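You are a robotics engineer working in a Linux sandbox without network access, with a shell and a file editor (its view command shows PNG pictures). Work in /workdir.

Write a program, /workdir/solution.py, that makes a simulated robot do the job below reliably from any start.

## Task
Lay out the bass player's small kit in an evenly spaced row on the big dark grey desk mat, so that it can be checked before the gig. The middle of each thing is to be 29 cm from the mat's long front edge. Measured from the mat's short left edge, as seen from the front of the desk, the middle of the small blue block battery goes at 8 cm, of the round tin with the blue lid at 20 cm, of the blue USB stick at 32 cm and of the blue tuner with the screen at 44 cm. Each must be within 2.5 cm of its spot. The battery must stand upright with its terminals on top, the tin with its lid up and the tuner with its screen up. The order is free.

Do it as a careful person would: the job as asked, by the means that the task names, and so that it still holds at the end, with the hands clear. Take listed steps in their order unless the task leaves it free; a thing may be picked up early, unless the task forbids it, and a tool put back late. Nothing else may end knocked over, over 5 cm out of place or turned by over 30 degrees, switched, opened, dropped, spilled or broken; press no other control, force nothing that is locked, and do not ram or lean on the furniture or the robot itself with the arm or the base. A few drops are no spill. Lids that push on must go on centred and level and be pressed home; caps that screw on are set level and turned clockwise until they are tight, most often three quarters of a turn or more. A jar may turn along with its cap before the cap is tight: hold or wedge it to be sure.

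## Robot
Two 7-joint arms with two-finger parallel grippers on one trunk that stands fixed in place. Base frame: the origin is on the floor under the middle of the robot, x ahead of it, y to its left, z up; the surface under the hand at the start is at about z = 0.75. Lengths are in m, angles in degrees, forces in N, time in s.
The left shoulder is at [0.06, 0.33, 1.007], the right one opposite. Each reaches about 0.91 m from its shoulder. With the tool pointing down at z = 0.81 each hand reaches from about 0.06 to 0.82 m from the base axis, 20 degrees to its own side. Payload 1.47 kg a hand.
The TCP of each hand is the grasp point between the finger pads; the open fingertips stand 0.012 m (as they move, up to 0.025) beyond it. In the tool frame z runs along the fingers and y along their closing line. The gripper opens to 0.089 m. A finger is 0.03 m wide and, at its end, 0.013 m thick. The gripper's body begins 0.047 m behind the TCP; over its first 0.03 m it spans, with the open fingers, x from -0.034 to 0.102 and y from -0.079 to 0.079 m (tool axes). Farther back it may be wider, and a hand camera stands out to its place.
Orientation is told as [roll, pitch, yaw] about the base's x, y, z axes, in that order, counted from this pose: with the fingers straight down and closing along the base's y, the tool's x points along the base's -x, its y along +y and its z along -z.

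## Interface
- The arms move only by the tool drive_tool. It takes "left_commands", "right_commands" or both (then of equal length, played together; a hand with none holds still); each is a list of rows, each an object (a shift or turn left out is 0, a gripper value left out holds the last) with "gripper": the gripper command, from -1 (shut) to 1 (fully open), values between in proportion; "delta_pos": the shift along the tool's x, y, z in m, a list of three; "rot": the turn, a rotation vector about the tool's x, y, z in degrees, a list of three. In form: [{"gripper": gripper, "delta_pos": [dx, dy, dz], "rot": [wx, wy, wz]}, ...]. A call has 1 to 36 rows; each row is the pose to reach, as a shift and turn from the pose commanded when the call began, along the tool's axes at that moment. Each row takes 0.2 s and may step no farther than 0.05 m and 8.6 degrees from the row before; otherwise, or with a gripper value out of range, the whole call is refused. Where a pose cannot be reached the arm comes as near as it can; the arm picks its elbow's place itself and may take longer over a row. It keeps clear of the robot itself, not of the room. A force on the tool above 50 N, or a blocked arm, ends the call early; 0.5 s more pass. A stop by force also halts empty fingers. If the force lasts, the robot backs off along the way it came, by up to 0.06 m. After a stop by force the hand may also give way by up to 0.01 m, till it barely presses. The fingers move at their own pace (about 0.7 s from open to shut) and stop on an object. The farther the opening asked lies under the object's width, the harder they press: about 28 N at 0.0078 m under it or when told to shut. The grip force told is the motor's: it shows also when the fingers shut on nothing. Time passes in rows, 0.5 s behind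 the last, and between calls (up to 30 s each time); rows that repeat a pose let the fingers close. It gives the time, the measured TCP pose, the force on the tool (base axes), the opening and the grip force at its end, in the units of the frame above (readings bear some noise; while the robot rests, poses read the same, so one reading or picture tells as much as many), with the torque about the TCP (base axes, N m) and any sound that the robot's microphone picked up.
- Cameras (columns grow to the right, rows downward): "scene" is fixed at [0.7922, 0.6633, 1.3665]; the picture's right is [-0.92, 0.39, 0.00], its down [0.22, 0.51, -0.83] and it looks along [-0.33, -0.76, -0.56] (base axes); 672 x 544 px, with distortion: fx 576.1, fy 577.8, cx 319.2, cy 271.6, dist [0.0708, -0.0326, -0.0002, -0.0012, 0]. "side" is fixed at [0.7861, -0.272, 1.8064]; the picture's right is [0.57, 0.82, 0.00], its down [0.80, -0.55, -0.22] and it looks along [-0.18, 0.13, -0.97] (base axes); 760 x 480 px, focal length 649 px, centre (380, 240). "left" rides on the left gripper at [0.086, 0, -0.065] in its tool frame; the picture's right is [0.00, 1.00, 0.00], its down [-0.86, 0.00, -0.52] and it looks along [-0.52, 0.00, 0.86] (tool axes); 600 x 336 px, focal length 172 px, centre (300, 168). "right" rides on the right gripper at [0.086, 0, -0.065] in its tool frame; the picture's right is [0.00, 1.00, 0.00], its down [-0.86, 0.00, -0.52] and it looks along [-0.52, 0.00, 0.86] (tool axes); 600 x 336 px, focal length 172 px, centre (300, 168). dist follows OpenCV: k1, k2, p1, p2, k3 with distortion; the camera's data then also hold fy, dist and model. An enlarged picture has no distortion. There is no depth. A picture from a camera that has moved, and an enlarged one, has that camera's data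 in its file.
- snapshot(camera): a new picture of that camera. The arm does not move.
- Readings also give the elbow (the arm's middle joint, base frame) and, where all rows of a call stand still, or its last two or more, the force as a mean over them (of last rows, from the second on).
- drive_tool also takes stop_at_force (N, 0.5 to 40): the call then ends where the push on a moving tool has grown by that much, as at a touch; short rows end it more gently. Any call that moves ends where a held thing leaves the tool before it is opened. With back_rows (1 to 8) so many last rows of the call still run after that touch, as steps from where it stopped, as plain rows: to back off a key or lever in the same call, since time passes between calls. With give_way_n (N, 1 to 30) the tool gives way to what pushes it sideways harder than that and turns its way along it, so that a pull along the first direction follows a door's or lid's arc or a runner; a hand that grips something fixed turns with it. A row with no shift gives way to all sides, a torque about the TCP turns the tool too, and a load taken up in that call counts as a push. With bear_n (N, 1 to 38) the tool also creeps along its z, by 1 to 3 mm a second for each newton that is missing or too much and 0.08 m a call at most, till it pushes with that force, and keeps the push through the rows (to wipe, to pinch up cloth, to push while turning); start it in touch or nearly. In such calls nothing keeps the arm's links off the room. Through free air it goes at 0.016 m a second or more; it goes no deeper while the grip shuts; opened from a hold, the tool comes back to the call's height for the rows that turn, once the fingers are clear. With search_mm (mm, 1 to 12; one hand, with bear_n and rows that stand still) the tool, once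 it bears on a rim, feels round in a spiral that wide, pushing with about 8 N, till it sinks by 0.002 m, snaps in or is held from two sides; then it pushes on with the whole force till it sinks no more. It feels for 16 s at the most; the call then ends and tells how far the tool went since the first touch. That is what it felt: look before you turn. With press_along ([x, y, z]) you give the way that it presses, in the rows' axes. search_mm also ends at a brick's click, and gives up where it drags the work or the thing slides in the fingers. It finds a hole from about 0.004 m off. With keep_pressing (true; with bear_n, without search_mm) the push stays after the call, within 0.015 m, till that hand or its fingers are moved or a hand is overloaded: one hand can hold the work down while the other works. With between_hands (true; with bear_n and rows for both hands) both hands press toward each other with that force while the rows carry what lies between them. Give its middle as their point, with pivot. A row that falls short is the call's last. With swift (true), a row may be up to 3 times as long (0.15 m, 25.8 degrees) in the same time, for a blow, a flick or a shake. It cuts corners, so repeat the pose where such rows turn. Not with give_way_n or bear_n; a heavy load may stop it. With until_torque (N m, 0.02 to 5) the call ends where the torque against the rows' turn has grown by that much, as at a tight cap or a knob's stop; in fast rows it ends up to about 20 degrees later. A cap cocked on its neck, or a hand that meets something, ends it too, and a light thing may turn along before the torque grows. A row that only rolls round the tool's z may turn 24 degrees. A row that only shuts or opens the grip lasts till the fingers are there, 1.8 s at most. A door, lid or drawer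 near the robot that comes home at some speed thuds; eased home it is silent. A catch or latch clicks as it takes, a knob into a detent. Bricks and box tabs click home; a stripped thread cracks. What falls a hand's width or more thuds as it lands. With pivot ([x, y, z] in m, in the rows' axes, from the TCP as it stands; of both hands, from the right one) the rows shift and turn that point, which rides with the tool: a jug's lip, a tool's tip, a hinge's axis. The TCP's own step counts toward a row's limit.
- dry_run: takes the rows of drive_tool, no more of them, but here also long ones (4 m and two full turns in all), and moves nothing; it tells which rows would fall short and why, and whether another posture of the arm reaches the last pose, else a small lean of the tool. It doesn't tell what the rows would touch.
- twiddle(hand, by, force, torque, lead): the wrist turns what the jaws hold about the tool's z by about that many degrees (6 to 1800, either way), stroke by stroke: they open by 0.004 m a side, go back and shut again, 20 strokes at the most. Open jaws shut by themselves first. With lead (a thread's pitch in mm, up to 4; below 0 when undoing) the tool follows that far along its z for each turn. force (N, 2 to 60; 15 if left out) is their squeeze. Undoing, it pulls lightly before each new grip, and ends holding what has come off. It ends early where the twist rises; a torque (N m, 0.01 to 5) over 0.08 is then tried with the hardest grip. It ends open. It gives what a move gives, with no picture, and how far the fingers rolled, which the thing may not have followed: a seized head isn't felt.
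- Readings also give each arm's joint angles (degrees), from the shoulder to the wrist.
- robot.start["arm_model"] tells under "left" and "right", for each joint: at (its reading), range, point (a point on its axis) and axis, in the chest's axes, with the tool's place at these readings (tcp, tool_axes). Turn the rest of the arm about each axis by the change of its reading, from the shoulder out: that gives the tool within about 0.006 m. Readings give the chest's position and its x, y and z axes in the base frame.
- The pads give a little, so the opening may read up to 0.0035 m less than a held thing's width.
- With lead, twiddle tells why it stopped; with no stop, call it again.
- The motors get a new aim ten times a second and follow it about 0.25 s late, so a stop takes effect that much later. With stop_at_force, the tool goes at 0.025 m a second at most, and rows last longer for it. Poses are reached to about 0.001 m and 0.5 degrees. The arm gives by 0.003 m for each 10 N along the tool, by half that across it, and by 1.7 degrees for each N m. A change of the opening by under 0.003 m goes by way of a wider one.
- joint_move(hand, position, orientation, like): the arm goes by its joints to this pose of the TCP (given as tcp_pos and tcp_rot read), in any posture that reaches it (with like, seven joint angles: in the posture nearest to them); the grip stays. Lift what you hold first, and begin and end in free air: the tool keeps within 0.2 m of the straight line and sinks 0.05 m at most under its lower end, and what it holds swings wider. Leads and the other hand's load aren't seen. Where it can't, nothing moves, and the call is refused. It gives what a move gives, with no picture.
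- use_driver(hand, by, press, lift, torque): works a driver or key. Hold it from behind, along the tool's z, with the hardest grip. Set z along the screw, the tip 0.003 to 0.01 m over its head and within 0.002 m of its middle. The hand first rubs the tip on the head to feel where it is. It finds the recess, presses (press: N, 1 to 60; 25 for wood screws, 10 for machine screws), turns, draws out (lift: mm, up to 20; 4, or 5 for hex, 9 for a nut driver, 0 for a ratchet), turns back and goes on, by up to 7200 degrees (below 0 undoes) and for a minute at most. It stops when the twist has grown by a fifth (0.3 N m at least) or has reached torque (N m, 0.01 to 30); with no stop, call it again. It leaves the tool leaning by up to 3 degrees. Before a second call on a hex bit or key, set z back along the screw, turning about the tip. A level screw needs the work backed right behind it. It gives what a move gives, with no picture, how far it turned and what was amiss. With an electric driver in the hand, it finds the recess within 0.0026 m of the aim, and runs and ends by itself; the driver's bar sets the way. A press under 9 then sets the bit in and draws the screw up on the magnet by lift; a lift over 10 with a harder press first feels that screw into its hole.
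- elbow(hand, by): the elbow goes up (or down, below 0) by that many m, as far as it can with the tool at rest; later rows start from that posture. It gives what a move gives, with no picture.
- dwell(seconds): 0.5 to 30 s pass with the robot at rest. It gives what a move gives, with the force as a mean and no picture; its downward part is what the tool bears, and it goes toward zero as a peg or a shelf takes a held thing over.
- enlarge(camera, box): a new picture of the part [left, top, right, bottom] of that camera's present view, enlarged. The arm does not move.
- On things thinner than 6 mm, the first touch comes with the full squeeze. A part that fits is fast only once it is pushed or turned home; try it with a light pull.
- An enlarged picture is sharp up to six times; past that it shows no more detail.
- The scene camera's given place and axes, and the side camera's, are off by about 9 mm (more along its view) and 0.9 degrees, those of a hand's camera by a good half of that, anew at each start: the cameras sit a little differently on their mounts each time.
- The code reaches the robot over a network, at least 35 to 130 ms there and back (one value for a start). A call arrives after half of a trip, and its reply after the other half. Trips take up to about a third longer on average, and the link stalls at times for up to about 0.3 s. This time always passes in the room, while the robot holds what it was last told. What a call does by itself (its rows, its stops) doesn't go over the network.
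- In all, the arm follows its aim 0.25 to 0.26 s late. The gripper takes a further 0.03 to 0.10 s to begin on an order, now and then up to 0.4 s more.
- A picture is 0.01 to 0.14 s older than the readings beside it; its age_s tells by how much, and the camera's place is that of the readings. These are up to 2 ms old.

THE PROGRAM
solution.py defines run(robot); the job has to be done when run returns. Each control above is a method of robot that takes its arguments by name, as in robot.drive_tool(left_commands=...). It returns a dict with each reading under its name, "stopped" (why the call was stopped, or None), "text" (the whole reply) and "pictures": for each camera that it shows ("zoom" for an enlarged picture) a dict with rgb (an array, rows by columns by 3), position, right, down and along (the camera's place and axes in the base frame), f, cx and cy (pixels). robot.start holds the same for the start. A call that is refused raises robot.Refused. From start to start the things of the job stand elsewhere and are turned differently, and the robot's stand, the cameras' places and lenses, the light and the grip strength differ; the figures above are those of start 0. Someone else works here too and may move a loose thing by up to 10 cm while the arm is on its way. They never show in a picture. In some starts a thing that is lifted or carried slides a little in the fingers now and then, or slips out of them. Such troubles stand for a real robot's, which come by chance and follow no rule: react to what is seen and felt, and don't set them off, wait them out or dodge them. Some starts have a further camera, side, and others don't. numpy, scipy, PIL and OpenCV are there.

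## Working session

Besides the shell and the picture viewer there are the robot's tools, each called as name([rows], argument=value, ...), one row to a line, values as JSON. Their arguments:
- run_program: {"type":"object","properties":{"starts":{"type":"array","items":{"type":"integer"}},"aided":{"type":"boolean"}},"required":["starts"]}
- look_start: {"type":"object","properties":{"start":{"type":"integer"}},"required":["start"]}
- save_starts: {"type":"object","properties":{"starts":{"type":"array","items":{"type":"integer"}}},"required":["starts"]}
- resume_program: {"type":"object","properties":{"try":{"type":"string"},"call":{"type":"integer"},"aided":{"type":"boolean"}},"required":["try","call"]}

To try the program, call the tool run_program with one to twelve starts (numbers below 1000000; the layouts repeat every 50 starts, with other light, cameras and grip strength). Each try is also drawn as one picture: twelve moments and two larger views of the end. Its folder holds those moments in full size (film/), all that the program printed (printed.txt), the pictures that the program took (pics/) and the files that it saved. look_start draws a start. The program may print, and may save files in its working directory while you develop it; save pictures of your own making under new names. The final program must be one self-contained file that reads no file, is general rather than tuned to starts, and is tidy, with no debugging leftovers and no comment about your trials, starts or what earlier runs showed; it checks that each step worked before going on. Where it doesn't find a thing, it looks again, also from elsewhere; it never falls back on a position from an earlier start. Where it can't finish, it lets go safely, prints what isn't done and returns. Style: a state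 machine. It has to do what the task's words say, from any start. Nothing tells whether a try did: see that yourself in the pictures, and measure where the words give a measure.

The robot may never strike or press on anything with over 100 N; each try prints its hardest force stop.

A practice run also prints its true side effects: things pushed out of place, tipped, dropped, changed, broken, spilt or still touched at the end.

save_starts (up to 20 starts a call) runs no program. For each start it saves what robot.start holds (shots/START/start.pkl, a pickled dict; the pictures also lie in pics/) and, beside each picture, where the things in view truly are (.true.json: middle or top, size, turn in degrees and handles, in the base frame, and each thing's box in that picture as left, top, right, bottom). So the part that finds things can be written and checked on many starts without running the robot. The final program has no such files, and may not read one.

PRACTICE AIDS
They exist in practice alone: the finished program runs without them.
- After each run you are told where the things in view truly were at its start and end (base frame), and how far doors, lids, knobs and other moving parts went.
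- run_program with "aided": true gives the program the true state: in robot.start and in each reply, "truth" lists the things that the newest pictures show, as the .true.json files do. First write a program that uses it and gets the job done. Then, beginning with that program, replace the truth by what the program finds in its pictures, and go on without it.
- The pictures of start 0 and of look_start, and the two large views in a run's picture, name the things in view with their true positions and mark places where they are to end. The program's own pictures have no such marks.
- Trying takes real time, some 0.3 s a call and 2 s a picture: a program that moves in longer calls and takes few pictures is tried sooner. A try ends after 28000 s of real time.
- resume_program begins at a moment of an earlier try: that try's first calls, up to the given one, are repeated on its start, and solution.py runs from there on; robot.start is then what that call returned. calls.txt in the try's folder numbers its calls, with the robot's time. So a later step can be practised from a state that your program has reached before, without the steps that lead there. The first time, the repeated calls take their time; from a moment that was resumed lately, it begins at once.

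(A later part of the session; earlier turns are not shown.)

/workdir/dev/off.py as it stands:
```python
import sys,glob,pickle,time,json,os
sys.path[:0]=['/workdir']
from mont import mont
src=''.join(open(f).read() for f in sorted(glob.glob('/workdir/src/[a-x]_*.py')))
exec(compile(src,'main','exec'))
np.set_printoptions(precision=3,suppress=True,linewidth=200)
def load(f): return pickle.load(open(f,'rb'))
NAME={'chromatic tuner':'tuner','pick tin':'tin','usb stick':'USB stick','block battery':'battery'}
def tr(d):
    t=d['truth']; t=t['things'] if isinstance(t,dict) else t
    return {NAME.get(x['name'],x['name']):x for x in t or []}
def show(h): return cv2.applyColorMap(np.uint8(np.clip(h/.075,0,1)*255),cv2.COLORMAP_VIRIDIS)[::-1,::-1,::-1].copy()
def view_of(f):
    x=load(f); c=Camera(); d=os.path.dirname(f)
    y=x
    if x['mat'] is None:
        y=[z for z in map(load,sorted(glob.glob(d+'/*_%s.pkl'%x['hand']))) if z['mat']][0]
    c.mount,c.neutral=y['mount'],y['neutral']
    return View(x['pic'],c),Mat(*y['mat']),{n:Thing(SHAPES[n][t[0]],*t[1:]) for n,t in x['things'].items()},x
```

```bash
cd /workdir; cat src/c_detail.py src/d_arm.py
```

```text
def blue_share(view, thing):
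    """How much of the rim of a thing's top face is blue in a view; what is hidden counts as blue."""
    blue_or_covered = np.float32(view.blue_mask() | (view.cover > 0))
    blue, in_sight = view.sample(blue_or_covered, at_height(thing.rim(-0.003), thing.top)[None])
    return np.where(in_sight, blue, 1).mean()


def in_place(view, thing, others, mat, tolerance):
    """Whether a view shows the thing where it was last seen."""
    found = [fit for fit in candidates(view, thing.shape.kind, others, mat, thing.middle, 0.12)
             if fit.shape == thing.shape]
    if not found:       # glare or a finger may have spoilt its outline
        return blue_share(view, thing) > 0.65
    swing = 0 if thing.shape.round else np.radians(thing.shape.length / 4)
    return any(distance(fit.body, thing.body) + swing * abs(wrapped(fit.yaw - thing.yaw, 180)) < tolerance
               for fit in found)


def stub_contrast(view, thing):
    """How much the place of a thing's stub differs from the ground on either side of it."""
    shape = thing.shape
    along = shape.length / 2 + shape.stub * np.linspace(0.3, 0.9, 5)[:, None]

    def colour(across):
        points = at_height(thing.place(along, across[None]), thing.base + 0.7 * shape.height)
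        return np.array([view.sample(view.blueness, points)[0].mean(),
                         np.log(view.sample(view.grey, points)[0].mean() + 10)])

    half = shape.width / 2
    stub = colour(np.linspace(-0.5, 0.5, 9) * half)
    flanks = [colour(side * (half + np.linspace(0.003, 0.007, 5))) for side in (-1, 1)]
    return min(4 * abs(stub[0] - tint) + max(0, stub[1] - light) for tint, light in flanks)


def terminal_marks(view, battery):
    """How patchy a toppled battery's forward end looks; a middling value if it is out of sight."""
    shape, middling = battery.shape, 0.07
    way = view.position - at_height(battery.place(shape.length / 2, 0), battery.top)
    if way[:2] @ heading(battery.yaw) < 0.25 * way[2]:
        return middling
    across, up = np.mgrid[-0.3:0.3:25j, 0.22:0.75:25j]
    face = at_height(battery.place(shape.length / 2, across * shape.width), battery.base + up * shape.height)
    colours, in_sight = view.sample(np.log(np.dstack([view.red, view.green, view.blue]) + 20), face)
    # The plain end may mirror the desk, but its colour changes smoothly.
    trends = np.stack([np.ones_like(up), up, up ** 2, across, across * up], -1).reshape(-1, 5)
    unexplained = np.linalg.lstsq(trends, colours.reshape(-1, 3), rcond=None)[1]
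    return np.sqrt(unexplained.mean() / len(trends)) if in_sight.all() else middling


def button_light(view, thing):
    """How light the place of a thing's white button is."""
    along, across = np.mgrid[-0.003:0.003:5j, -0.003:0.003:5j] + np.reshape(thing.shape.button, (2, 1, 1))
    return np.log(view.sample(view.red, at_height(thing.place(along, across), thing.top + 0.003))[0].mean() + 10)


def with_details(view, thing, before):
    """The thing with the end that its stub or button is at, and with whether it is the right way up."""
    shape = thing.shape
    if shape.stub or shape.button:
        mark, turned = stub_contrast if shape.stub else button_light, replace(thing, yaw=thing.yaw + 180)
        evidence = mark(view, thing) - mark(view, turned)
        if before and before.shape == shape:
            evidence += 0.15 * heading(thing.yaw) @ heading(before.yaw)
        thing = thing if evidence >= 0 else turned
    if shape.stub:
        return thing
    along, across = np.mgrid[-0.35:0.35:25j, -0.3:0.3:15j]
    face = at_height(thing.place(along * shape.length, across * shape.width), thing.top)
    blue = view.sample(np.float32(view.blue_mask()), face)[0].mean()
    # The tin's lid is mostly blue; a screen or terminals break up the blue of the others.
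    return replace(thing, face_up=bool(blue > 0.5 if shape.round else blue < 0.95))


# ---------------------------------------------------------------------- arms
# A pose is [x, y, z, yaw, lean].  The fingers close at right angles to the yaw's
# heading, and a lean about that line raises the camera's side of the hand.

UPPER_ARM, FOREARM = 0.297, 0.351
FULL_GAP = 0.089
POINTING_DOWN = np.diag([-1.0, 1.0, -1.0])
CAMERA_PLACE = np.array([0.086, 0.0, -0.065])
CAMERA_AXES = np.array([[0.0, 1.0, 0.0], [-0.856, 0.0, -0.518], [-0.518, 0.0, 0.856]]).T
PICTURE_SIZE, PICTURE_FOCAL = np.array([600, 336]), 172
SAFE_Z = DESK_Z + CLUTTER_HEIGHT + 0.021    # the hand travels freely above this
MAX_TWIST = 145         # of the wrist, to either side of its middle
MIN_SLACK = 0.012
TOUCH_FORCE = 3.5


class Trouble(Exception):
    """A step did not go as commanded."""


def tool_axes(yaw, lean):
    yaw, lean = np.broadcast_arrays(yaw, np.radians(lean))
    x = at_height(-heading(yaw) * np.cos(lean)[..., None], np.sin(lean))
    y = at_height(heading(yaw + 90), 0.0)
    return np.stack([x, y, np.cross(x, y)], -1)


def carried(poses, points):
    """Where points that ride with the tool are at each pose."""
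    return poses[..., None, :3] + points @ np.swapaxes(tool_axes(poses[..., 3], poses[..., 4]), -1, -2)


def raised(poses, lift):
    return poses + np.multiply.outer(lift, [0, 0, 1, 0, 0])


def fingertip(gap):
    """How far the fingertips stand beyond the TCP; they swing on links 56 mm long."""
    return np.sqrt(0.056 ** 2 - ((gap - 0.017) / 2) ** 2) - 0.0307


def hand_outline(gap):
    """Points on the underside of the hand, in tool axes, with a margin under all but the fingers."""
    tip, half = fingertip(gap), gap / 2
    parts = [([-0.016, 0, 0.016], [half + 0.003, half + 0.013], tip),
             ([-0.016, 0, 0.016], [half + 0.018], tip - 0.02),
             ([-0.016, 0.016], [half + 0.025], tip - 0.04),
             ([-0.016, 0.016], [half + 0.031], tip - 0.055),
             ([-0.008, 0.008], [0.065, 0.085], -0.041),         # knuckles
             ([-0.026, 0.026], [0.016, 0.05], -0.041),          # palm
             ([-0.056], [0.014, 0.04], -0.075),
             ([0.074, 0.104], [0.014, 0.04], -0.06),            # camera
             ([-0.065, 0.065], [0.02, 0.05], -0.13)]            # wrist
    return np.array([[x, side * y, z] for xs, ys, z in parts for x in xs for y in ys for side in (-1, 1)])


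def clear_of_desk(pose):
    """The pose, raised until the whole hand is above everything on the desk."""
    return raised(pose, max(0.0, SAFE_Z - carried(pose, hand_outline(0.02))[:, 2].min()))


class Arm:
    """One arm with its gripper and its camera."""

    def __init__(self, robot, side):
        self.robot, self.side = robot, side
        self.sign = 1 if side == "left" else -1
        self.shoulder = np.array([0.06, 0.33 * self.sign, 1.007])
        self.camera = Camera()
        self.position, self.axes = np.zeros(3), POINTING_DOWN
        self.parked = False
        self.note(robot.start)

    def note(self, reply, trust=1.0):
        """Take in the readings, drawing the commanded pose towards the measured one."""
        turn = Rotation.from_euler("xyz", reply[f"{self.side}_tcp_rot"], degrees=True)
        error = Rotation.from_matrix(self.axes.T @ turn.as_matrix() @ POINTING_DOWN).as_rotvec()
        self.axes = self.axes @ Rotation.from_rotvec(trust * error).as_matrix()
        self.position = self.position + trust * (reply[f"{self.side}_tcp_pos"] - self.position)
        self.gap = reply[f"{self.side}_finger_gap"]
        self.squeeze = reply[f"{self.side}_grip_force"]
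        self.joints = np.array(reply[f"{self.side}_joint angles"])

    def bearing(self, points):
        """Direction of points from the shoulder."""
        return np.degrees(np.arctan2(points[..., 1] - self.shoulder[1], points[..., 0] - self.shoulder[0]))

    def twist(self, poses):
        """How far poses turn the wrist from its middle, at which the camera faces the shoulder."""
        return wrapped(poses[..., 3] - self.bearing(poses) - 180)

    def wrist(self, poses):
        """The way from the shoulder to the wrist, along the tool and across it."""
        along = tool_axes(poses[..., 3], poses[..., 4])[..., 2]
        way = poses[..., :3] - 0.247 * along - self.shoulder
        axial = (way * along).sum(-1)
        return axial, distance(way, axial[..., None] * along) - 0.076

    def slack(self, poses):
        """How much farther the arm could stretch at the poses."""
        return UPPER_ARM + FOREARM - np.hypot(*self.wrist(poses))

    def bend(self, poses):
        """Roughly the wrist's bend at the poses; a straight wrist steers badly."""
        axial, radial = self.wrist(poses)
        span = np.hypot(axial, radial)
        forearm = np.arccos(np.clip((FOREARM ** 2 + span ** 2 - UPPER_ARM ** 2) / (2 * FOREARM * span), -1, 1))
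        return np.degrees(np.arctan2(radial, axial) - forearm) - 12

    def unwound(self, pose):
        """The pose with the one yaw, of all that mean the same, that the wrist can turn to."""
        return np.array([*pose[:3], self.bearing(pose) + 180 + self.twist(pose), pose[4]])

    @property
    def pose(self):
        yaw = np.degrees(np.arctan2(-self.axes[0, 1], self.axes[1, 1]))
        by_joint = self.bearing(self.position) + 180 + self.sign * self.joints[6]
        lean = np.degrees(np.arcsin(self.axes[2, 0]))
        return np.array([*self.position, by_joint + wrapped(yaw - by_joint), lean])

    def path(self, poses, step, turn):
        """Evenly spaced poses from the present one through the given ones."""
        path = [self.pose]
        for pose in map(self.unwound, poses):
            change = pose - path[-1]
            count = max(1, int(np.ceil(max(distance(change[:3], 0) / step, np.hypot(*change[3:]) / turn))))
            path.extend(np.linspace(path[-1], pose, count + 1)[1:])
        return path[1:]

    def commands(self, path, gap=None):
        grip = {} if gap is None else {"gripper": float(np.clip(2 * gap / FULL_GAP - 1, -1, 1))}
        rows = [{"delta_pos": ((pose[:3] - self.position) @ self.axes).tolist(),
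                 "rot": Rotation.from_matrix(self.axes.T @ tool_axes(*pose[3:])).as_rotvec(degrees=True).tolist(),
                 **grip} for pose in path]
        return {f"{self.side}_commands": rows}

    def can_follow(self, poses):
        return "fall short" not in self.robot.dry_run(**self.commands(self.path(poses, 0.5, 60)))["text"]

    def follow(self, poses, step=0.04, gap=None, **options):
        """Move through the poses; returns whether a move with stop_at_force was stopped."""
        self.parked = False
        path = self.path(poses, step, 7.5)
        for first in range(0, len(path), 22):
            part = path[first:first + 22]
            reply = self.robot.drive_tool(**self.commands(part + part[-1:], gap), **options)
            missed = distance(reply[f"{self.side}_tcp_pos"], part[-1][:3]) > 0.012
            if reply["stopped"] or missed or "bear_n" in options:
                self.note(reply)
            else:
                self.position, self.axes = part[-1][:3], tool_axes(*part[-1][3:])
                self.note(reply, trust=0.3)
            if reply["stopped"] and "stop_at_force" in options:
                return True
            if reply["stopped"] or missed:
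                raise Trouble(reply["stopped"] or f"the {self.side} hand fell short")
        return False

    def feel_down(self, pose, step=0.01):
        """Go down to the pose, stopping at a touch; returns whether there was one."""
        return self.follow([pose], step, stop_at_force=TOUCH_FORCE)

    def set_gap(self, gap):
        self.note(self.robot.drive_tool(**self.commands([self.pose] * 4, gap)), trust=0.3)

    def rise(self):
        """Go straight up out of the clutter."""
        pose = clear_of_desk(self.pose)
        if pose[2] > self.position[2] + 0.005:
            self.follow([pose], 0.02)

    def within_reach(self, pose):
        """The pose, drawn in towards the shoulder as far as it has to be."""
        pose = np.array(pose, float)
        while self.slack(pose) < MIN_SLACK + 0.005:
            pose[:2] -= 0.005 * heading(self.bearing(pose))
        return pose

    def view_from(self, xy, height, yaw=None, lean=15):
        """Bring the camera to a height above a place on the desk, or as near as it comes."""
        yaw = self.bearing(xy) + 180 if yaw is None else yaw
        position = at_height(xy, DESK_Z + height) - tool_axes(yaw, lean) @ CAMERA_PLACE
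        pose = self.within_reach([*position, yaw, lean])
        pose[3] = self.bearing(pose) + 180 + np.clip(self.twist(pose), -MAX_TWIST, MAX_TWIST)
        self.rise()
        self.follow([self.within_reach(pose)], gap=FULL_GAP)

    def snapshot(self):
        return View(self.robot.snapshot(camera=self.side)["pictures"][self.side], self.camera)

    def close_up(self, point, zoom):
        """An enlarged picture round a point."""
        local = ((point - self.position) @ self.axes - CAMERA_PLACE) @ CAMERA_AXES
        half = PICTURE_SIZE / (2 * zoom)
        middle = np.clip(PICTURE_SIZE / 2 + PICTURE_FOCAL * local[:2] / local[2], half, PICTURE_SIZE - half)
        box = np.rint(np.r_[middle - half, middle + half]).astype(int).tolist()
        return View(self.robot.enlarge(camera=self.side, box=box)["pictures"]["zoom"], self.camera)

    def park(self):
        """Withdraw to the side, out of the other arm's way, and take up the elbow-up posture."""
        if self.parked:
            return
        self.rise()
        if self.position[2] < 0.98:
            self.follow([self.within_reach(raised(self.pose, 1.0 - self.position[2]))])
        place = np.array([0.52, 0.62 * self.sign, 1.05])
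        bearing = self.bearing(place)
        try:
            self.note(self.robot.joint_move(hand=self.side, position=place.tolist(),
                                            orientation=[0, 0, float(wrapped(bearing + 180))],
                                            like=[float(-self.sign * bearing), 20, 0, 90, 0, 70, 0]))
        except self.robot.Refused:
            pass
        if distance(self.position, place) > 0.02:
            self.follow([np.array([*place, bearing + 180, 0])])
        self.parked = True
```

```bash
cd /workdir; cat src/e_plan.py
```

```text
# ------------------------------------------------------------------ planning
# Costs are rough measures of risk; setting a thing down on the way costs STOPOVER.

STOPOVER = 2.0
SQUEEZE = 0.012         # the gap is commanded this far under a thing's width
LEANS = (0, 10, 20, 30)
POKE_HANDLE = 0.028     # to poke with, the tuner is held this far towards its button
POKE_STROKE = 0.065


@dataclass(frozen=True)
class Stance:
    """How the hand stands to a resting thing that it grips."""
    shape: Shape
    width: float    # between the pads
    turn: float     # the hand's yaw less the thing's
    lean: float
    ahead: float    # of the TCP from the thing's middle, along the hand's heading
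    above: float    # of the TCP from the surface

    def poses(self, middles, yaws, bases):
        yaws = np.asarray(yaws) + self.turn
        x, y = np.moveaxis(middles + self.ahead * heading(yaws), -1, 0)
        return np.stack(np.broadcast_arrays(x, y, bases + self.above, yaws, self.lean), -1)

    def load(self):
        """Points all over the thing's top and bottom, in tool axes."""
        rim = Thing(self.shape, -heading(-self.turn) * self.shape.stub / 2, -self.turn, 0).outline()
        rim = np.r_[rim, (rim + np.roll(rim, 1, 0)) / 2]
        spread = np.concatenate([rim, rim[::3] / 2, [[0, 0]]])
        points = np.r_[at_height(spread, 0.0), at_height(rim[::3], self.shape.height)]
        return (points - [self.ahead, 0, self.above]) @ tool_axes(0, self.lean)


@dataclass(frozen=True)
class Grip:
    pick: Stance
    put: Stance
    cost: float


def stance_on(shape, turn, lean, clearance):
    """The stance with the fingertips at a clearance and the pads' hold centred on the thing."""
    width = shape.length if turn % 180 else shape.width
    pad = np.mgrid[-0.015:0.015:31j, 0:0:1j, -0.04:0:41j].reshape(3, -1).T + [0, 0, fingertip(width)]
    pad = pad @ tool_axes(0, lean).T
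    above = clearance - pad[:, 2].min()
    return Stance(shape, width, turn, lean, -pad[pad[:, 2] + above < shape.height, 0].mean(), above)


def plain_grips(shape):
    """Grips that set a thing down the way it was picked up."""
    clearance = min(0.008, shape.height / 6)
    clearances = {clearance: 0, clearance + MAT_THICKNESS: 0.02 / shape.height}
    if shape == STANDING_BATTERY:
        turns, clearances = {0: 0, 90: 0.4}, {clearance: 0, 0.028: 0.8}
    else:
        turns = {0: 0}
    for turn, lean, clearance in itertools.product(turns, LEANS, clearances):
        stance = stance_on(shape, turn, lean, clearance)
        yield Grip(stance, stance, turns[turn] + clearances[clearance] + (lean / 28) ** 3)


def righting_grips(shape):
    """Grips that come at a toppled battery from its terminals and stand it up by a quarter turn."""
    for turn, lean in ((0, 50), (0, 44), (180, -38)):
        pick = stance_on(shape, turn, lean, 0.002)
        side = np.sign(lean)
        pick = replace(pick, ahead=pick.ahead + side * 0.006)
        put = Stance(STANDING_BATTERY, pick.width, 0 if pick.width == STANDING_BATTERY.width else 90,
                     lean - side * 90, ahead=-side * (pick.above - shape.height / 2),
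                     above=side * pick.ahead + (shape.length + shape.stub) / 2)
        yield Grip(pick, put, 0 if side > 0 else 1)


def grips_for(shape):
    return [*plain_grips(shape), *(righting_grips(shape) if shape.toppled else [])]


def pressing_places(thing, lean):
    """Where the shut fingertips can bear on a thing, and at what cost; only upright ones may overhang it."""
    if lean:
        return thing.body[None], np.array([(lean / 20) ** 2])
    inner, outer = thing.rim(-0.005), thing.rim(0.005)
    places, costs = np.r_[[thing.body], inner, outer], np.repeat([0, 1.0, 2.0], [1, len(inner), len(outer)])
    if thing.shape.button:      # in case its ends have been mistaken, keep off both
        buttons = thing.place(*np.outer(thing.shape.button, [1, -1]))
        costs[distance(places[:, None], buttons).min(1) < 0.028] = np.inf
    return places, costs


@dataclass
class Move:
    """One trip of a thing in one hand; without a grip, the thing is slid along the desk."""
    arm: Arm
    grip: Grip
    start: np.ndarray
    end: np.ndarray
    result: Thing       # how the thing is expected to rest afterwards
    strain: float       # cost of getting hold of it
    gaps: tuple = (0.0, 0.0)    # to come down with, and to let go with
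    stroke: np.ndarray = None   # of a poke, made before letting go
    poked: Thing = None         # how the thing poked at is expected to rest afterwards


class Planner:
    """Chooses how to move one thing, among the clutter and the other things."""
    LAYER = 0.005

    def __init__(self, arms, mat, heights, mishaps, handicaps):
        self.arms, self.mat, self.heights, self.mishaps = arms, mat, heights, mishaps
        self.handicaps = handicaps      # for each arm, the cost of being the one to begin
        self.layers = np.array([distances_from(heights > level + 1e-4)
                                for level in np.arange(0, CLUTTER_HEIGHT + 2 * self.LAYER, self.LAYER)])
        self.from_tall = distances_from(heights >= CLUTTER_HEIGHT)

    def room(self, points, beneath=False):
        """How far a set of points (the last but one axis) is from anything as high as they are.

        With beneath, they may pass under the tall clutter.
        """
        layer = np.floor((points[..., 2] - DESK_Z - 0.001) / self.LAYER).astype(int)
        cells = cell_of(points[..., :2])
        room = self.layers[(np.clip(layer, 0, len(self.layers) - 1), *cells)]
        if beneath:
            room = np.where(self.from_tall[cells] < 0.015, 1, room)
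        return np.where(layer < 0, -1, room).min(-1)

    def covered(self, thing, shifts=np.zeros(2)):
        """Whether a thing, after the given shift(s), lies under tall clutter and so cannot be lifted."""
        points = np.r_[thing.outline(), thing.rim()] + shifts[..., None, :]
        return self.from_tall[cell_of(points)].min(-1) < -0.003

    def crowding(self, poses, gap):
        """Cost of the room that the hand has at the poses."""
        room = self.room(carried(poses, hand_outline(gap)))
        cost = np.maximum(0.012 / np.maximum(room, 0.002) - 0.4, 0) + 1000 * np.maximum(0.002 - room, 0)
        return np.where(room > -0.004, cost, np.inf)

    def effort(self, arm, poses):
        """Cost for an arm of coming down to the poses."""
        slack = np.minimum(arm.slack(poses), arm.slack(raised(poses, 0.09)))
        twist = abs(arm.twist(poses)) / MAX_TWIST
        cost = (0.3 * twist ** 2 + 6 * np.maximum(twist - 0.85, 0) + 10 * np.maximum(0.04 - slack, 0)
                + 0.15 * np.maximum(10 - arm.bend(poses), 0))
        for culprit, pose in self.mishaps:
            cost = cost + 2.0 * ((culprit is arm) & (distance(poses[..., :2], pose[:2]) < 0.02)
                                 & (abs(wrapped(poses[..., 3] - pose[3])) < 20) & (poses[..., 4] == pose[4]))
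        return np.where((slack > MIN_SLACK) & (twist < 1), cost, np.inf)

    def rate(self, stance, middles, yaws):
        """The hand's poses for a thing at these places and yaws, and their costs for each arm."""
        poses = stance.poses(middles, yaws, self.mat.surface(middles))
        crowding = self.crowding(poses, stance.width)
        return poses, np.array([crowding + self.effort(arm, poses) for arm in self.arms])

    def gap_at(self, stance, pose):
        spare = self.room(carried(pose, hand_outline(stance.width)))
        return min(FULL_GAP, stance.width + 2 * np.clip(0.55 * spare, 0.003, 0.011))

    def stopovers(self, shape):
        """Free, level places where the thing could wait."""
        places = GRID[::12, ::12].reshape(-1, 2)
        margin = shape.radius + 0.01
        room = self.room(at_height(places, self.mat.surface(places) + 0.002)[:, None])
        return places[(room > margin) & (abs(self.mat.inset(places)) > margin)
                      & (self.mat.from_front(places) > margin)]

    def carry(self, thing, spot):
        """The first trip of the cheapest way to bring a thing to its spot, or None."""
        if self.covered(thing):
            return None
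        places = np.r_[[spot], self.stopovers(thing.shape)][:, None]
        yaws = self.mat.yaw + np.arange(0, 360, 15)
        shapes = {thing.shape} | {grip.put.shape for grip in grips_for(thing.shape)}
        grips = {shape: grips_for(shape) for shape in shapes}
        stances = {stance for grip in itertools.chain(*grips.values()) for stance in (grip.pick, grip.put)}
        rated = {stance: self.rate(stance, places, yaws) for stance in stances}
        askew = 0.4 * abs(heading(yaws - self.mat.yaw)[:, 1]) * (not thing.shape.round)

        # The cost of finishing from each place and yaw, with up to two more trips.
        onward = {shape: np.full((len(places), len(yaws)), np.inf) for shape in shapes}
        for shape in shapes:
            footprint = np.array([Thing(shape, spot, yaw, 0).outline() for yaw in yaws])
            fits = self.room(at_height(footprint, self.mat.surface(spot) + 0.002)) > 0.003
            onward[shape][0] = np.where(fits & (not shape.toppled), askew, np.inf)
        for shape, grip in [(shape, grip) for shape in shapes for grip in grips[shape]] * 2:
            rest = (rated[grip.put][1] + onward[grip.put.shape]).min((1, 2))
            costs = (rated[grip.pick][1] + rest[:, None, None]).min(0) + grip.cost + STOPOVER
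            for turn in self.symmetries(grip):
                onward[shape][1:] = np.minimum(onward[shape], np.roll(costs, -turn // 15, 1))[1:]

        detour = 2 * (distance(places, thing.middle) + distance(places, spot))
        best, move = np.inf, None
        for grip in grips[thing.shape]:
            starts, strains = self.rate(grip.pick, thing.middle, thing.yaw + self.symmetries(grip))
            ends, end_costs = rated[grip.put]
            for (a, s), strain in np.ndenumerate(strains + self.handicaps[:, None]):
                arm, turn = self.arms[a], self.symmetries(grip)[s]
                costs = (strain + grip.cost + end_costs[a] + np.roll(onward[grip.put.shape], turn // 15, 1)
                         + detour + 0.002 * abs(arm.twist(ends) - arm.twist(starts[s])))
                p, y = np.unravel_index(costs.argmin(), costs.shape)
                if costs[p, y] < best:
                    best, shape, yaw = costs[p, y], grip.put.shape, yaws[y] - turn
                    result = Thing(shape, places[p, 0] - heading(yaw) * shape.stub / 2, yaw,
                                   self.mat.surface(places[p, 0]))
                    move = Move(arm, grip, starts[s], ends[p, y], result, strain,
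                                (self.gap_at(grip.pick, starts[s]), self.gap_at(grip.put, ends[p, y])))
        return move

    @staticmethod
    def symmetries(grip):
        """The turns of the thing that make no difference to the grip."""
        period = 360 if grip.pick != grip.put else 15 if grip.pick.shape.round else 180
        return np.arange(0, 360, period)

    def slide(self, thing):
        """A short slide under the shut fingertips that makes room to grip a flat thing, or None."""
        if thing.shape.height > 1.5 * thing.shape.width:
            return None
        shifts = np.concatenate([length * heading(np.arange(0, 360, 15)) for length in (0.02, 0.035, 0.05, 0.07)])
        free = self.can_shift(thing, shifts)
        gripping = np.min([self.rate(grip.pick, (thing.middle + shifts)[:, None],
                                     thing.yaw + self.symmetries(grip))[1].min((0, 2)) + grip.cost
                           for grip in plain_grips(thing.shape)], 0)
        best, move = np.inf, None
        for lean in LEANS:
            stance = stance_on(replace(thing.shape, width=0.0, height=0.002), 0, lean, 0)
            places, risks = pressing_places(thing, lean)
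            for (arm, handicap), yaw in itertools.product(zip(self.arms, self.handicaps), range(0, 360, 15)):
                starts = stance.poses(places, yaw, thing.top)
                strains = self.crowding(starts, 0) + self.effort(arm, starts) + risks + handicap
                start = starts[strains.argmin()]
                ends = start + np.pad(shifts, ((0, 0), (0, 3)))
                costs = (strains.min() + self.crowding(ends, 0) + self.effort(arm, ends) + gripping
                         + np.where(free, 15 * distance(shifts, 0), np.inf))
                i = costs.argmin()
                if costs[i] < best:
                    best = costs[i]
                    move = Move(arm, None, start, ends[i], replace(thing, body=thing.body + shifts[i]), 2.5 + best)
        return move

    def can_shift(self, thing, shifts):
        """For each shift, whether the thing can go that way along the desk and ends in the open."""
        course = thing.outline() + np.linspace(0, 1, 6)[:, None, None, None] * shifts[:, None]
        room = self.room(at_height(course, thing.base + 0.002), beneath=self.covered(thing))
        return ((room.min(0) >= np.minimum(room[0], 0.004)) & ~self.covered(thing, shifts)
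                & (self.mat.from_front(course[-1]).min(-1) > 0))

    def poke(self, tuner, thing):
        """A trip on which the flat tuner reaches under the clutter and pushes a thing out, or None."""
        yaws = np.arange(0, 360, 15)
        ways = heading(yaws + 180)
        behind = ((thing.body - thing.rim()) @ ways.T).max(0)
        best, move = np.inf, None
        for turn, lean, push in itertools.product((0, 180), LEANS, np.arange(0.02, 0.071, 0.005)):
            stance = stance_on(tuner.shape, turn, lean, 0.003)
            stance = replace(stance, ahead=stance.ahead + POKE_HANDLE * heading(turn)[0])
            start, strains = self.rate(stance, tuner.middle, tuner.yaw)
            far = thing.body + (push - behind[:, None] - tuner.shape.length / 2) * ways
            near = far - POKE_STROKE * ways
            base = np.maximum(self.mat.surface(near), thing.base)
            outlines = np.array([Thing(tuner.shape, *place).rim() for place in zip(near, yaws, base)])
            course = at_height(outlines + np.linspace(0, POKE_STROKE, 4)[:, None, None, None] * ways[:, None],
                               base[:, None] + 0.002)
            free = ((self.room(course[0]) > 0.004) & (self.room(course, beneath=True).min(0) > 0.004)
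                    & (self.mat.surface(near) == thing.base) & self.can_shift(thing, push * ways))
            ends, end_costs = self.rate(stance, near, yaws)
            open_by = self.from_tall[cell_of(thing.rim() + push * ways[:, None])].min(-1)
            costs = ((strains + self.handicaps)[:, None] + end_costs + self.rate(stance, far, yaws)[1]
                     + np.where(free, 200 * np.maximum(0.015 - open_by, 0), np.inf))
            a, i = np.unravel_index(costs.argmin(), costs.shape)
            if costs[a, i] < best:
                best = costs[a, i]
                move = Move(self.arms[a], Grip(stance, stance, 0), start, ends[i],
                            Thing(tuner.shape, near[i], yaws[i], thing.base), 10 + best,
                            (self.gap_at(stance, start), self.gap_at(stance, ends[i])),
                            POKE_STROKE * ways[i], replace(thing, body=thing.body + push * ways[i]))
        return move

    def route(self, move, start, end):
        """Poses that carry the thing from start to end, round what is in the way or else over it."""
        start, end = move.arm.unwound(start), move.arm.unwound(end)
        points = np.r_[hand_outline(move.grip.pick.width), move.grip.pick.load()]
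        heights = DESK_Z + cv2.dilate(self.heights, disc(0.008 / CELL))
        count = 2 + int(max(distance(start[:2], end[:2]) / 0.02, np.hypot(*(end - start)[3:]) / 7))
        share = np.linspace(0, 1, count)
        sideways = heading(np.degrees(np.arctan2(*(end - start)[1::-1])) + 90)
        best, route = np.inf, None
        for peak, swerve in itertools.product((0.2, 0.35, 0.5, 0.65, 0.8), np.arange(-0.12, 0.13, 0.015)):
            poses = np.linspace(start, end, count)
            poses[:, :2] += np.outer(np.interp(share, [0, peak, 1], [0, swerve, 0]), sideways)
            swept = carried(poses, points)
            overlap = heights[cell_of(swept[..., :2])] - swept[..., 2]
            needed = np.maximum(overlap.max(1) + 0.015, 0.03)
            apart = distance(poses[:, None, :2], poses[:, :2])
            poses = raised(poses, (needed - 0.8 * np.maximum(apart - 0.025, 0)).max(1))
            cost = (distance(poses[1:, :2], poses[:-1, :2]).sum() + 200 * np.maximum(overlap - 0.005, 0).mean()
                    + 5 * needed.mean() + 100 * max(0, MIN_SLACK - move.arm.slack(poses).min()))
            if cost < best:
                best, route = cost, poses
        return route
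```

```bash
cd /workdir; cat src/f_job.py; cat dev/inject.py dev/z_log.py; cat /tmp/fp.py
```

```text
# --------------------------------------------------------- the state machine

# Survey viewpoints: the camera's place and height over the desk, the wrist's twist, the lean.
SURVEY = {"left": [(0.52, 0.40, 0.32, 70, 20), (0.68, 0.32, 0.33, -30, 20), (0.55, 0.20, 0.36, -10, 30),
                   (0.72, 0.14, 0.28, 30, 20), (0.60, 0.06, 0.26, -60, 0), (0.42, 0.06, 0.31, 135, 10)],
          "right": [(0.56, -0.48, 0.32, 80, 15), (0.70, -0.32, 0.30, 20, 20), (0.46, -0.22, 0.30, 110, 5),
                    (0.70, -0.10, 0.28, -10, 25), (0.57, 0.02, 0.26, -70, 5), (0.44, -0.02, 0.33, -130, 10)]}
SURVEY_SHIFTS = [(0, 0), (-0.04, 0.07), (-0.02, -0.07), (0.03, 0.03)]      # of each round's viewpoints
LOOK_HEIGHT = 0.235
EASY = 2.5              # a thing that is harder than this to get hold of waits for the others
MAX_LOOKS = 20          # per thing
MAX_TROUBLES = 20


class State(Enum):
    SURVEY = auto()
    CHOOSE = auto()
    LOOK = auto()
    INSPECT = auto()
    SEARCH = auto()
    REACH = auto()
    GRASP = auto()
    CARRY = auto()
    SET_DOWN = auto()
    POKE = auto()
    RELEASE = auto()
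    SLIDE = auto()
    RECOVER = auto()
    REVIEW = auto()
    FINISH = auto()
    END = auto()


class Job:
    """Each state is the method of that name; it returns the state that follows."""

    def __init__(self, robot):
        self.robot = robot
        self.arms = [Arm(robot, "left"), Arm(robot, "right")]
        self.arm = self.arms[0]     # the one at work
        self.mat = self.clutter = None
        self.things = {}            # by kind
        self.kind = None            # the thing being worked on
        self.fresh = False          # whether the arm at work has just seen it from above
        self.doubted = None         # the thing that seemed from close by to have moved, though it had not
        self.move = None
        self.holding = False
        self.mishaps = []           # (arm, pose) at which a step has failed
        self.replans = 0            # since a hand last went for a thing
        self.looks = Counter()
        self.surveys = 0
        self.reviews = 0
        self.troubles = 0

    def run(self):
        state = State.SURVEY
        while state is not State.END:
            try:
                state = getattr(self, state.name.lower())()
            except (Trouble, self.robot.Refused, ValueError, cv2.error) as trouble:
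                print(f"{state.name}: {trouble}")
                self.troubles += 1
                if state is State.FINISH or self.troubles > MAX_TROUBLES + 2:
                    break
                state = State.RECOVER
        self.report()

    # ---- states

    def survey(self):
        """Calibrate the cameras, measure the mat, find the things and map the clutter."""
        shift = SURVEY_SHIFTS[self.surveys]
        self.surveys += 1
        self.fresh = False
        for arm in self.arms:
            arm.park()
        views = []
        for arm in self.arms:
            self.use(arm)
            for x, y, height, twist, lean in SURVEY[arm.side]:
                place = np.add([x, y], shift)
                arm.view_from(place, height, arm.bearing(place) + 180 + twist, lean)
                views.append(self.marked(arm.snapshot()))
        if not self.mat and calibrate(views):
            self.mat = find_mat(views)
        if self.mat:
            learn_neutral(views, self.mat)
            self.things = find_in_survey(views, self.mat, self.things)
            self.clutter = Clutter(self.mat)
            for view in views:
                self.clutter.add(view, self.things.values())
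        return State.CHOOSE

    def choose(self):
        """Take the thing with the farthest spot next, unless it is hemmed in by the others."""
        if len(self.things) < len(SHAPES) and self.surveys < len(SURVEY_SHIFTS):
            return State.SURVEY
        waiting = [kind for kind in FROM_LEFT
                   if kind in self.things and not self.placed(kind, CLOSE_ENOUGH) and self.looks[kind] < MAX_LOOKS]
        if not waiting:
            return State.REVIEW if self.things else State.FINISH
        options = []
        for kind in sorted(waiting, key=lambda kind: not self.ready(kind, self.arm)):
            planner = self.planner(kind)
            move = planner.carry(self.things[kind], self.mat.spot(kind))
            if move and move.strain < EASY:
                options = [(kind, move)]
                break
            options += [(kind, option) for option in (move, planner.slide(self.things[kind])) if option]
            if planner.covered(self.things[kind]) and (poke := self.poke_for(kind)):
                options.append(("tuner", poke))
        if not options:
            # A fresh look, from another side each time, may show room where the map has none.
            kind = min(waiting, key=self.looks.get)
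            self.take_up(kind, self.nearest_arm(self.things[kind].middle), None)
            return State.LOOK
        kind, move = min(options, key=lambda option: option[1].strain)
        ready = self.ready(kind, move.arm)
        self.replans = 0 if ready else self.replans + 1
        self.take_up(kind, move.arm, move)
        return State.REACH if ready else State.LOOK

    def look(self):
        """Measure the thing from straight above."""
        before = self.things[self.kind]
        self.looks[self.kind] += 1
        yaw = self.move.start[3] if self.move else self.arm.pose[3] if self.fresh else None
        self.move, self.fresh = None, False
        self.arm.view_from(before.middle, LOOK_HEIGHT, yaw)
        wide = self.marked(self.arm.snapshot())
        self.observe(wide, 0.15)
        thing = self.things[self.kind]
        if not self.observe(self.marked(self.arm.close_up(at_height(thing.middle, thing.top), 2.5)), 0.06):
            return State.SEARCH
        self.clutter.add(wide, self.things.values())
        shift = distance(self.things[self.kind].body, before.body)
        self.fresh = shift < 0.035
        if shift > 0.003:
            self.doubted = None
        if not self.fresh and self.looks[self.kind] < MAX_LOOKS:
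            return State.LOOK
        return State.INSPECT if self.things[self.kind].shape.toppled else State.CHOOSE

    def inspect(self):
        """Look at both ends of the toppled battery, to see which one has the terminals."""
        arm, battery = self.arm, self.things[self.kind]
        sideways = arm.bearing(battery.body) + 180
        sideways += wrapped(battery.yaw + 90 - sideways, 180)
        ways, marks = [battery, replace(battery, yaw=battery.yaw + 180)], []
        for way in ways:
            arm.view_from(way.place(0.16, 0), 0.2, sideways)
            marks.append(terminal_marks(arm.close_up(at_height(way.body, way.top), 5), way))
        self.things[self.kind] = ways[np.argmax(marks)]
        return State.CHOOSE

    def search(self):
        """The thing is not where it was: look round that place from higher up, ever farther out."""
        last = self.things[self.kind].middle
        for shift in [np.zeros(2), *(0.1 * heading([180, 90, 0, 270])), *(0.22 * heading([90, 180, 270]))]:
            place = np.clip(last + shift, [0.38, -0.55], [0.72, 0.55])
            far_out = distance(shift, 0) > 0.15
            self.use(self.nearest_arm(place) if far_out else self.arm)
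            self.arm.view_from(place, 0.24 if far_out else 0.33, lean=20)
            if self.observe(self.marked(self.arm.snapshot()), 0.2 + distance(shift, 0)):
                thing = self.things[self.kind]
                if self.looks[self.kind] >= MAX_LOOKS or self.planner(self.kind).covered(thing):
                    return State.CHOOSE
                self.use(self.nearest_arm(thing.middle))
                return State.LOOK
        del self.things[self.kind]
        return State.CHOOSE

    def reach(self):
        """Come down to just above the thing, and make sure that it is still there."""
        arm, move, thing = self.arm, self.move, self.things[self.kind]
        if not arm.can_follow([clear_of_desk(move.start), move.start, clear_of_desk(move.end), move.end]):
            self.mishaps += [(arm, move.start), (arm, move.end)]
            raise Trouble(f"the {arm.side} arm cannot make the move planned for the {self.kind}")
        arm.follow([clear_of_desk(move.start)], gap=move.gaps[0])
        if arm.feel_down(raised(move.start, 0.015 + (thing.shape.height if move.grip else 0))):
            self.mishaps.append((arm, move.start))
            raise Trouble(f"the hand met something above the {self.kind}")
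        if not move.grip:
            return State.SLIDE
        view = arm.close_up(at_height(thing.middle, thing.top), 1.5)
        if (in_place(view, thing, self.others(), self.mat, 0.004)
                or (self.doubted == self.kind and blue_share(view, thing) > 0.3)):
            self.doubted = None
            return State.GRASP
        self.doubted = self.kind
        return State.LOOK

    def grasp(self):
        arm, move = self.arm, self.move
        if arm.feel_down(move.start):
            if arm.position[2] > move.start[2] + 0.003:
                self.mishaps.append((arm, move.start))
                raise Trouble(f"a finger met something at the {self.kind}")
            arm.follow([raised(arm.pose, 0.0015)])
        arm.set_gap(max(0.0, move.grip.pick.width - SQUEEZE))
        if not self.well_held():
            self.mishaps.append((arm, move.start))
            raise Trouble(f"the fingers did not close on the {self.kind} as they should")
        self.holding = True
        return State.CARRY

    def carry(self):
        route = self.planner(self.kind).route(self.move, self.arm.pose, self.move.end)
        for poses, step in ((route[:1], 0.015), (route[1:], 0.03)):
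            self.arm.follow(poses, step)
            if not self.well_held():
                raise Trouble(f"the {self.kind} has slipped")
        return State.SET_DOWN

    def set_down(self):
        """Lower the thing until it bears."""
        arm, move = self.arm, self.move
        if not arm.feel_down(raised(move.end, 0.012)):
            arm.feel_down(raised(move.end, -0.008), step=0.003)
        return State.POKE if move.poked else State.RELEASE

    def poke(self):
        """Push the tuner's free end under the clutter, gently, and draw it back."""
        arm, move = self.arm, self.move
        near = raised(arm.pose, 0.001)
        arm.follow([near])
        if arm.follow([near + np.pad(move.stroke, (0, 3))], 0.005, stop_at_force=2 * TOUCH_FORCE):
            self.mishaps.append((arm, move.end))
        else:
            self.things[move.poked.shape.kind] = move.poked
        arm.follow([near], 0.01)
        return State.RELEASE

    def release(self):
        """Let go, and go on to check how the thing stands."""
        self.arm.set_gap(self.move.gaps[1])
        self.holding = False
        self.things[self.kind] = self.move.result
        self.mishaps = self.mishaps if self.move.poked else []
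        self.move, self.fresh = None, True
        return State.LOOK

    def slide(self):
        """Press the shut fingertips lightly on the thing and draw it into the open."""
        arm, move = self.arm, self.move
        if not arm.feel_down(raised(move.start, -0.005), step=0.003) or arm.position[2] > move.start[2] + 0.006:
            raise Trouble(f"the fingertips did not come to rest on the {self.kind}")
        down = -arm.axes[2]
        arm.follow([arm.pose + move.end - move.start], 0.004, bear_n=5, press_along=down.tolist())
        self.things[self.kind] = move.result
        self.move, self.fresh = None, True
        return State.LOOK

    def recover(self):
        """Get the hand free and empty, then look afresh."""
        arm, move = self.arm, self.move
        if self.holding and self.well_held() and move.end is not move.start:
            self.move = Move(arm, move.grip, move.start, move.start, self.things[self.kind], 0, move.gaps[:1] * 2)
            return State.CARRY
        if self.holding:
            self.holding = False
            self.things[self.kind] = replace(self.things[self.kind], body=arm.position[:2].copy())
            if arm.gap > move.grip.pick.width - SQUEEZE + 0.003:
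                arm.feel_down(raised(arm.pose, min(move.start[2], move.end[2]) - arm.position[2]), step=0.004)
        if move and move.grip:
            arm.set_gap(min(move.gaps))
        self.move, self.fresh = None, False
        if self.troubles > MAX_TROUBLES:
            return State.FINISH
        arm.park()
        if self.kind not in self.things or self.looks[self.kind] >= MAX_LOOKS:
            return State.CHOOSE
        return State.LOOK

    def review(self):
        """Go over the whole row once more; whatever has changed gets a closer look."""
        self.reviews += 1
        if self.reviews > 4:
            return State.FINISH
        middle = np.mean([self.mat.spot(kind) for kind in FROM_LEFT], 0)
        self.use(self.nearest_arm(middle))
        self.arm.view_from(middle, 0.33, self.mat.yaw + 180, lean=20)
        for kind, thing in self.things.items():
            view = self.arm.close_up(at_height(thing.middle, thing.top), 3)
            if self.looks[kind] < MAX_LOOKS and not in_place(view, thing, self.others(kind), self.mat, 0.008):
                self.take_up(kind, self.arm, None)
                return State.LOOK
        return State.FINISH

    def finish(self):
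        for arm in self.arms:
            arm.park()
        return State.END

    # ---- helpers

    def use(self, arm):
        """Make an arm the one at work, with the other one out of its way."""
        if arm is not self.arm:
            self.arm.park()
            self.arm = arm

    def take_up(self, kind, arm, move):
        self.move, self.fresh = None, False
        self.use(arm)
        self.kind, self.move = kind, move

    def nearest_arm(self, xy):
        return min(self.arms, key=lambda arm: distance(arm.shoulder[:2], xy) - 0.1 * (arm is self.arm))

    def others(self, kind=None):
        return [thing for other, thing in self.things.items() if other != (kind or self.kind)]

    def ready(self, kind, arm):
        """Whether the arm could go for the thing without another look."""
        return self.fresh and kind == self.kind and arm is self.arm

    def planner(self, kind, ignored=None):
        # Each change of plan makes the next one dearer, so that close calls do not go to and fro.
        handicaps = np.array([0.0 if self.ready(kind, arm) else 0.8 * self.replans for arm in self.arms])
        heights = self.clutter.heights(thing for thing in self.others(kind) if thing.shape.kind != ignored)
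        return Planner(self.arms, self.mat, heights, self.mishaps, handicaps)

    def poke_for(self, kind):
        """A way to push a thing out from under the clutter with the tuner, or None."""
        if kind == "tuner" or "tuner" not in self.things or self.looks["tuner"] >= MAX_LOOKS:
            return None
        return self.planner("tuner", kind).poke(self.things["tuner"], self.things[kind])

    def marked(self, view):
        if self.clutter:
            self.clutter.mark(view)
        return view

    def well_held(self):
        return abs(self.arm.gap - self.move.grip.pick.width) < 0.0035 and self.arm.squeeze > 5

    def placed(self, kind, tolerance):
        thing = self.things[kind]
        return not thing.shape.toppled and distance(thing.middle, self.mat.spot(kind)) < tolerance

    def observe(self, view, within):
        """Find the thing at work in a view, and any other that has left its place there."""
        seen = False
        for kind in SHAPES:
            before = self.things.get(kind)
            if not before or (kind != self.kind and blue_share(view, before) > 0.5):
                continue
            found = candidates(view, kind, self.others(kind), self.mat, before.middle, within)
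            if found:
                best = min(found, key=lambda fit: fit.misfit + 2 * distance(fit.middle, before.middle))
                self.things[kind] = with_details(view, best, before)
                seen |= kind == self.kind
        return seen

    def report(self):
        if not self.mat:
            print("Not done: the mat could not be measured.")
            return
        for kind in FROM_LEFT:
            thing = self.things.get(kind)
            if not thing:
                print(f"Not done: the {kind} was not found.")
            elif not self.placed(kind, 0.6 * TOLERANCE):
                print(f"Not done: the {kind} is not standing on its spot.")
            elif not thing.face_up:
                print(f"Not done: the {kind} is on its spot, but seems to be upside down.")
            else:
                print(f"The {kind} is {100 * self.mat.from_left(thing.middle):.1f} cm from the mat's left edge"
                      f" and {100 * self.mat.from_front(thing.middle):.1f} cm from its front edge.")


def run(robot):
    Job(robot).run()
# dev: go on as if the stick had last been seen at its stopover
_survey=Job.survey
def survey(self):
    r=_survey(self)
    if self.surveys==1:
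        log('  survey found',list(self.things))
        self.things['USB stick']=Thing(SHAPES['USB stick'][0],np.array([.657,-.015]),-90,.755)
    return r
Job.survey=survey


# ======================= development wrapper =======================
import pickle, time, traceback
LOG=open('log.txt','w')
NAME={'chromatic tuner':'tuner','pick tin':'tin','usb stick':'USB stick','block battery':'battery'}
def log(*a): print(*a,file=LOG,flush=True)
class Proxy:
    def __init__(s,r): s.r=r; s.start=r.start; s.Refused=r.Refused; s.n=0; s.truth={}; s.state=''; s.job=None; s.clock=0
    def __getattr__(s,name):
        def call(**k):
            try: L=getattr(s.r,name)(**k)
            except s.Refused as e: log('   REFUSED',name,e); raise
            t=L.get('truth'); t=t['things'] if isinstance(t,dict) else t
            if name in('snapshot','enlarge'):
                s.truth.update({NAME.get(x['name'],x['name']):x for x in t or []})
                j=s.job; a=j.arm
                pickle.dump(dict(pic=list(L['pictures'].values())[0],hand=k['camera'],p=a.position,R=a.axes,truth=t,kind=j.kind,things={n:(SHAPES[n].index(x.shape),x.body,x.yaw,x.base) for n,x in j.things.items()},mount=a.camera.mount,neutral=a.camera.neutral,mat=j.mat and (j.mat.corner,j.mat.yaw)),open('%02d_%s_%s.pkl'%(s.n,s.state,k['camera']),'wb')); log('   pic',s.n); s.n+=1
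            elif name=='dry_run':
                if 'fall short' in L['text']: log('   dry',L['text'])
            else:
                h=k.get('hand') or ('left' if 'left_commands' in k else 'right'); s.clock=L['clock']
                log('   ',name[:5],h[0],L['clock'],len(k.get(h+'_commands',[])),L[h+'_tcp_pos'],np.round(L[h+'_tcp_rot']).astype(int),'F',L[h+'_contact_force'],'gap',L[h+'_finger_gap'],L[h+'_grip_force'],np.round(L[h+'_joint angles']).astype(int),(L['stopped'] or '')[:90],'OUT OF REACH' if 'out of reach' in L['text'] else '',' '.join(l for l in L['text'].split('\n') if 'sound' in l or 'heard' in l))
            return L
        return call
def traced(name):
    f=getattr(Job,name)
    def g(self):
        P=self.robot; P.state=name; P.job=self; t=time.process_time(); log(name.upper(),self.kind,self.arm.side)
        try: r=f(self)
        except Trouble as e: log('  TROUBLE',e); raise
        k=self.kind
        if name=='survey' and self.mat:
            log('  mat',self.mat,[(a.camera.mount.round(4),a.camera.neutral) for a in self.arms])
            cv2.imwrite('map.png',cv2.applyColorMap(np.uint8(np.clip(self.clutter.heights(self.things.values())/.075,0,1)*255),cv2.COLORMAP_VIRIDIS)[::-1,::-1])
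        for k in (self.things if name=='survey' else [k] if name in('look','search','inspect') and k in self.things else []):
            x=self.things[k]; T=P.truth.get(k)
            log('  est',k,x.middle.round(4),round(wrapped(x.yaw)),'h',x.shape.height,'misfit %.2f'%x.misfit,x.face_up,*(['err',((x.middle-T['centre'][:2])*1e3).round(1),round(wrapped(x.yaw-T['yaw'],360 if x.shape.stub or x.shape.button else 180)),'tilt',T['tilt']] if T else []))
        if name=='choose' and self.move:
            m=self.move; log('  plan',self.kind,m.arm.side,m.start.round(3),m.end.round(3),'strain %.1f'%m.strain,np.round(m.gaps,3),'POKE' if m.poked else '' if m.grip else 'SLIDE','cpu %.1f'%(time.process_time()-t))
        if name=='finish':
            pickle.dump((self.clutter.seen.astype('f2'),self.clutter.free.astype('f2')),open('clutter.pk','wb')) if self.clutter else 0
        return r
    setattr(Job,name,g)
for st in State:
    if st is not State.END: traced(st.name.lower())
def run(robot):
    np.set_printoptions(suppress=True,linewidth=200)
    Job(Proxy(robot)).run()
exec(open('/workdir/dev/off.py').read())
d=sys.argv[1]; fs=sorted(glob.glob(d+'/*.pkl'),key=lambda f:int(os.path.basename(f).split('_')[0]))
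vs=[view_of(f) for f in fs[:12]]
v,mat,things,x=view_of(fs[12]); C=Clutter(mat)
for w in vs: C.add(w[0],things.values())
tiles=[]; T=np.array([.571,-.038])
_fo=fit_outline
def fit_outline(view,hull,shape,mat):
    r=_fo(view,hull,shape,mat)
    if r: r.hull=hull
    return r
for f in fs[:int(sys.argv[2])]:
    v,mat,_,x=view_of(f); C.mark(v)
    for c in candidates(v,'USB stick',[t for k,t in things.items() if k!='USB stick'],mat,v.position[:2],.45):
        m=np.zeros(v.grey.shape,np.uint8); cv2.fillConvexPoly(m,c.hull,1); m=m>0
        ps=v.pixel_size(at_height(c.body,c.top)); e=distance(c.middle,T)
        print(os.path.basename(f)[:-4],'TRUE ' if e<.03 else 'false',c.middle,round(c.yaw),c.shape.height,'mis %.2f area %d blueness %.2f grey %d b-r %d'%(c.misfit,m.sum()*ps**2*1e6,np.median(v.blueness[m])-v.camera.neutral,np.median(v.grey[m]),np.median((v.blue-v.red)[m])))
        im=v.rgb.copy(); cv2.polylines(im,[c.hull],True,(0,255,0) if e<.03 else (255,0,0),1); u=c.hull.mean(0)
        tiles.append(cv2.resize(cv2.getRectSubPix(im,(100,100),tuple(map(float,u))),(150,150)))
tiles+= [np.zeros_like(tiles[0])]*(-len(tiles)%8)
cv2.imwrite('/workdir/v/a.png',np.uint8(255*(np.vstack([np.hstack(tiles[i:i+8]) for i in range(0,len(tiles),8)])/255)**.7)[...,::-1])
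cv2.imwrite('/workdir/v/b.png',show(C.heights([]))[...,::-1])
```

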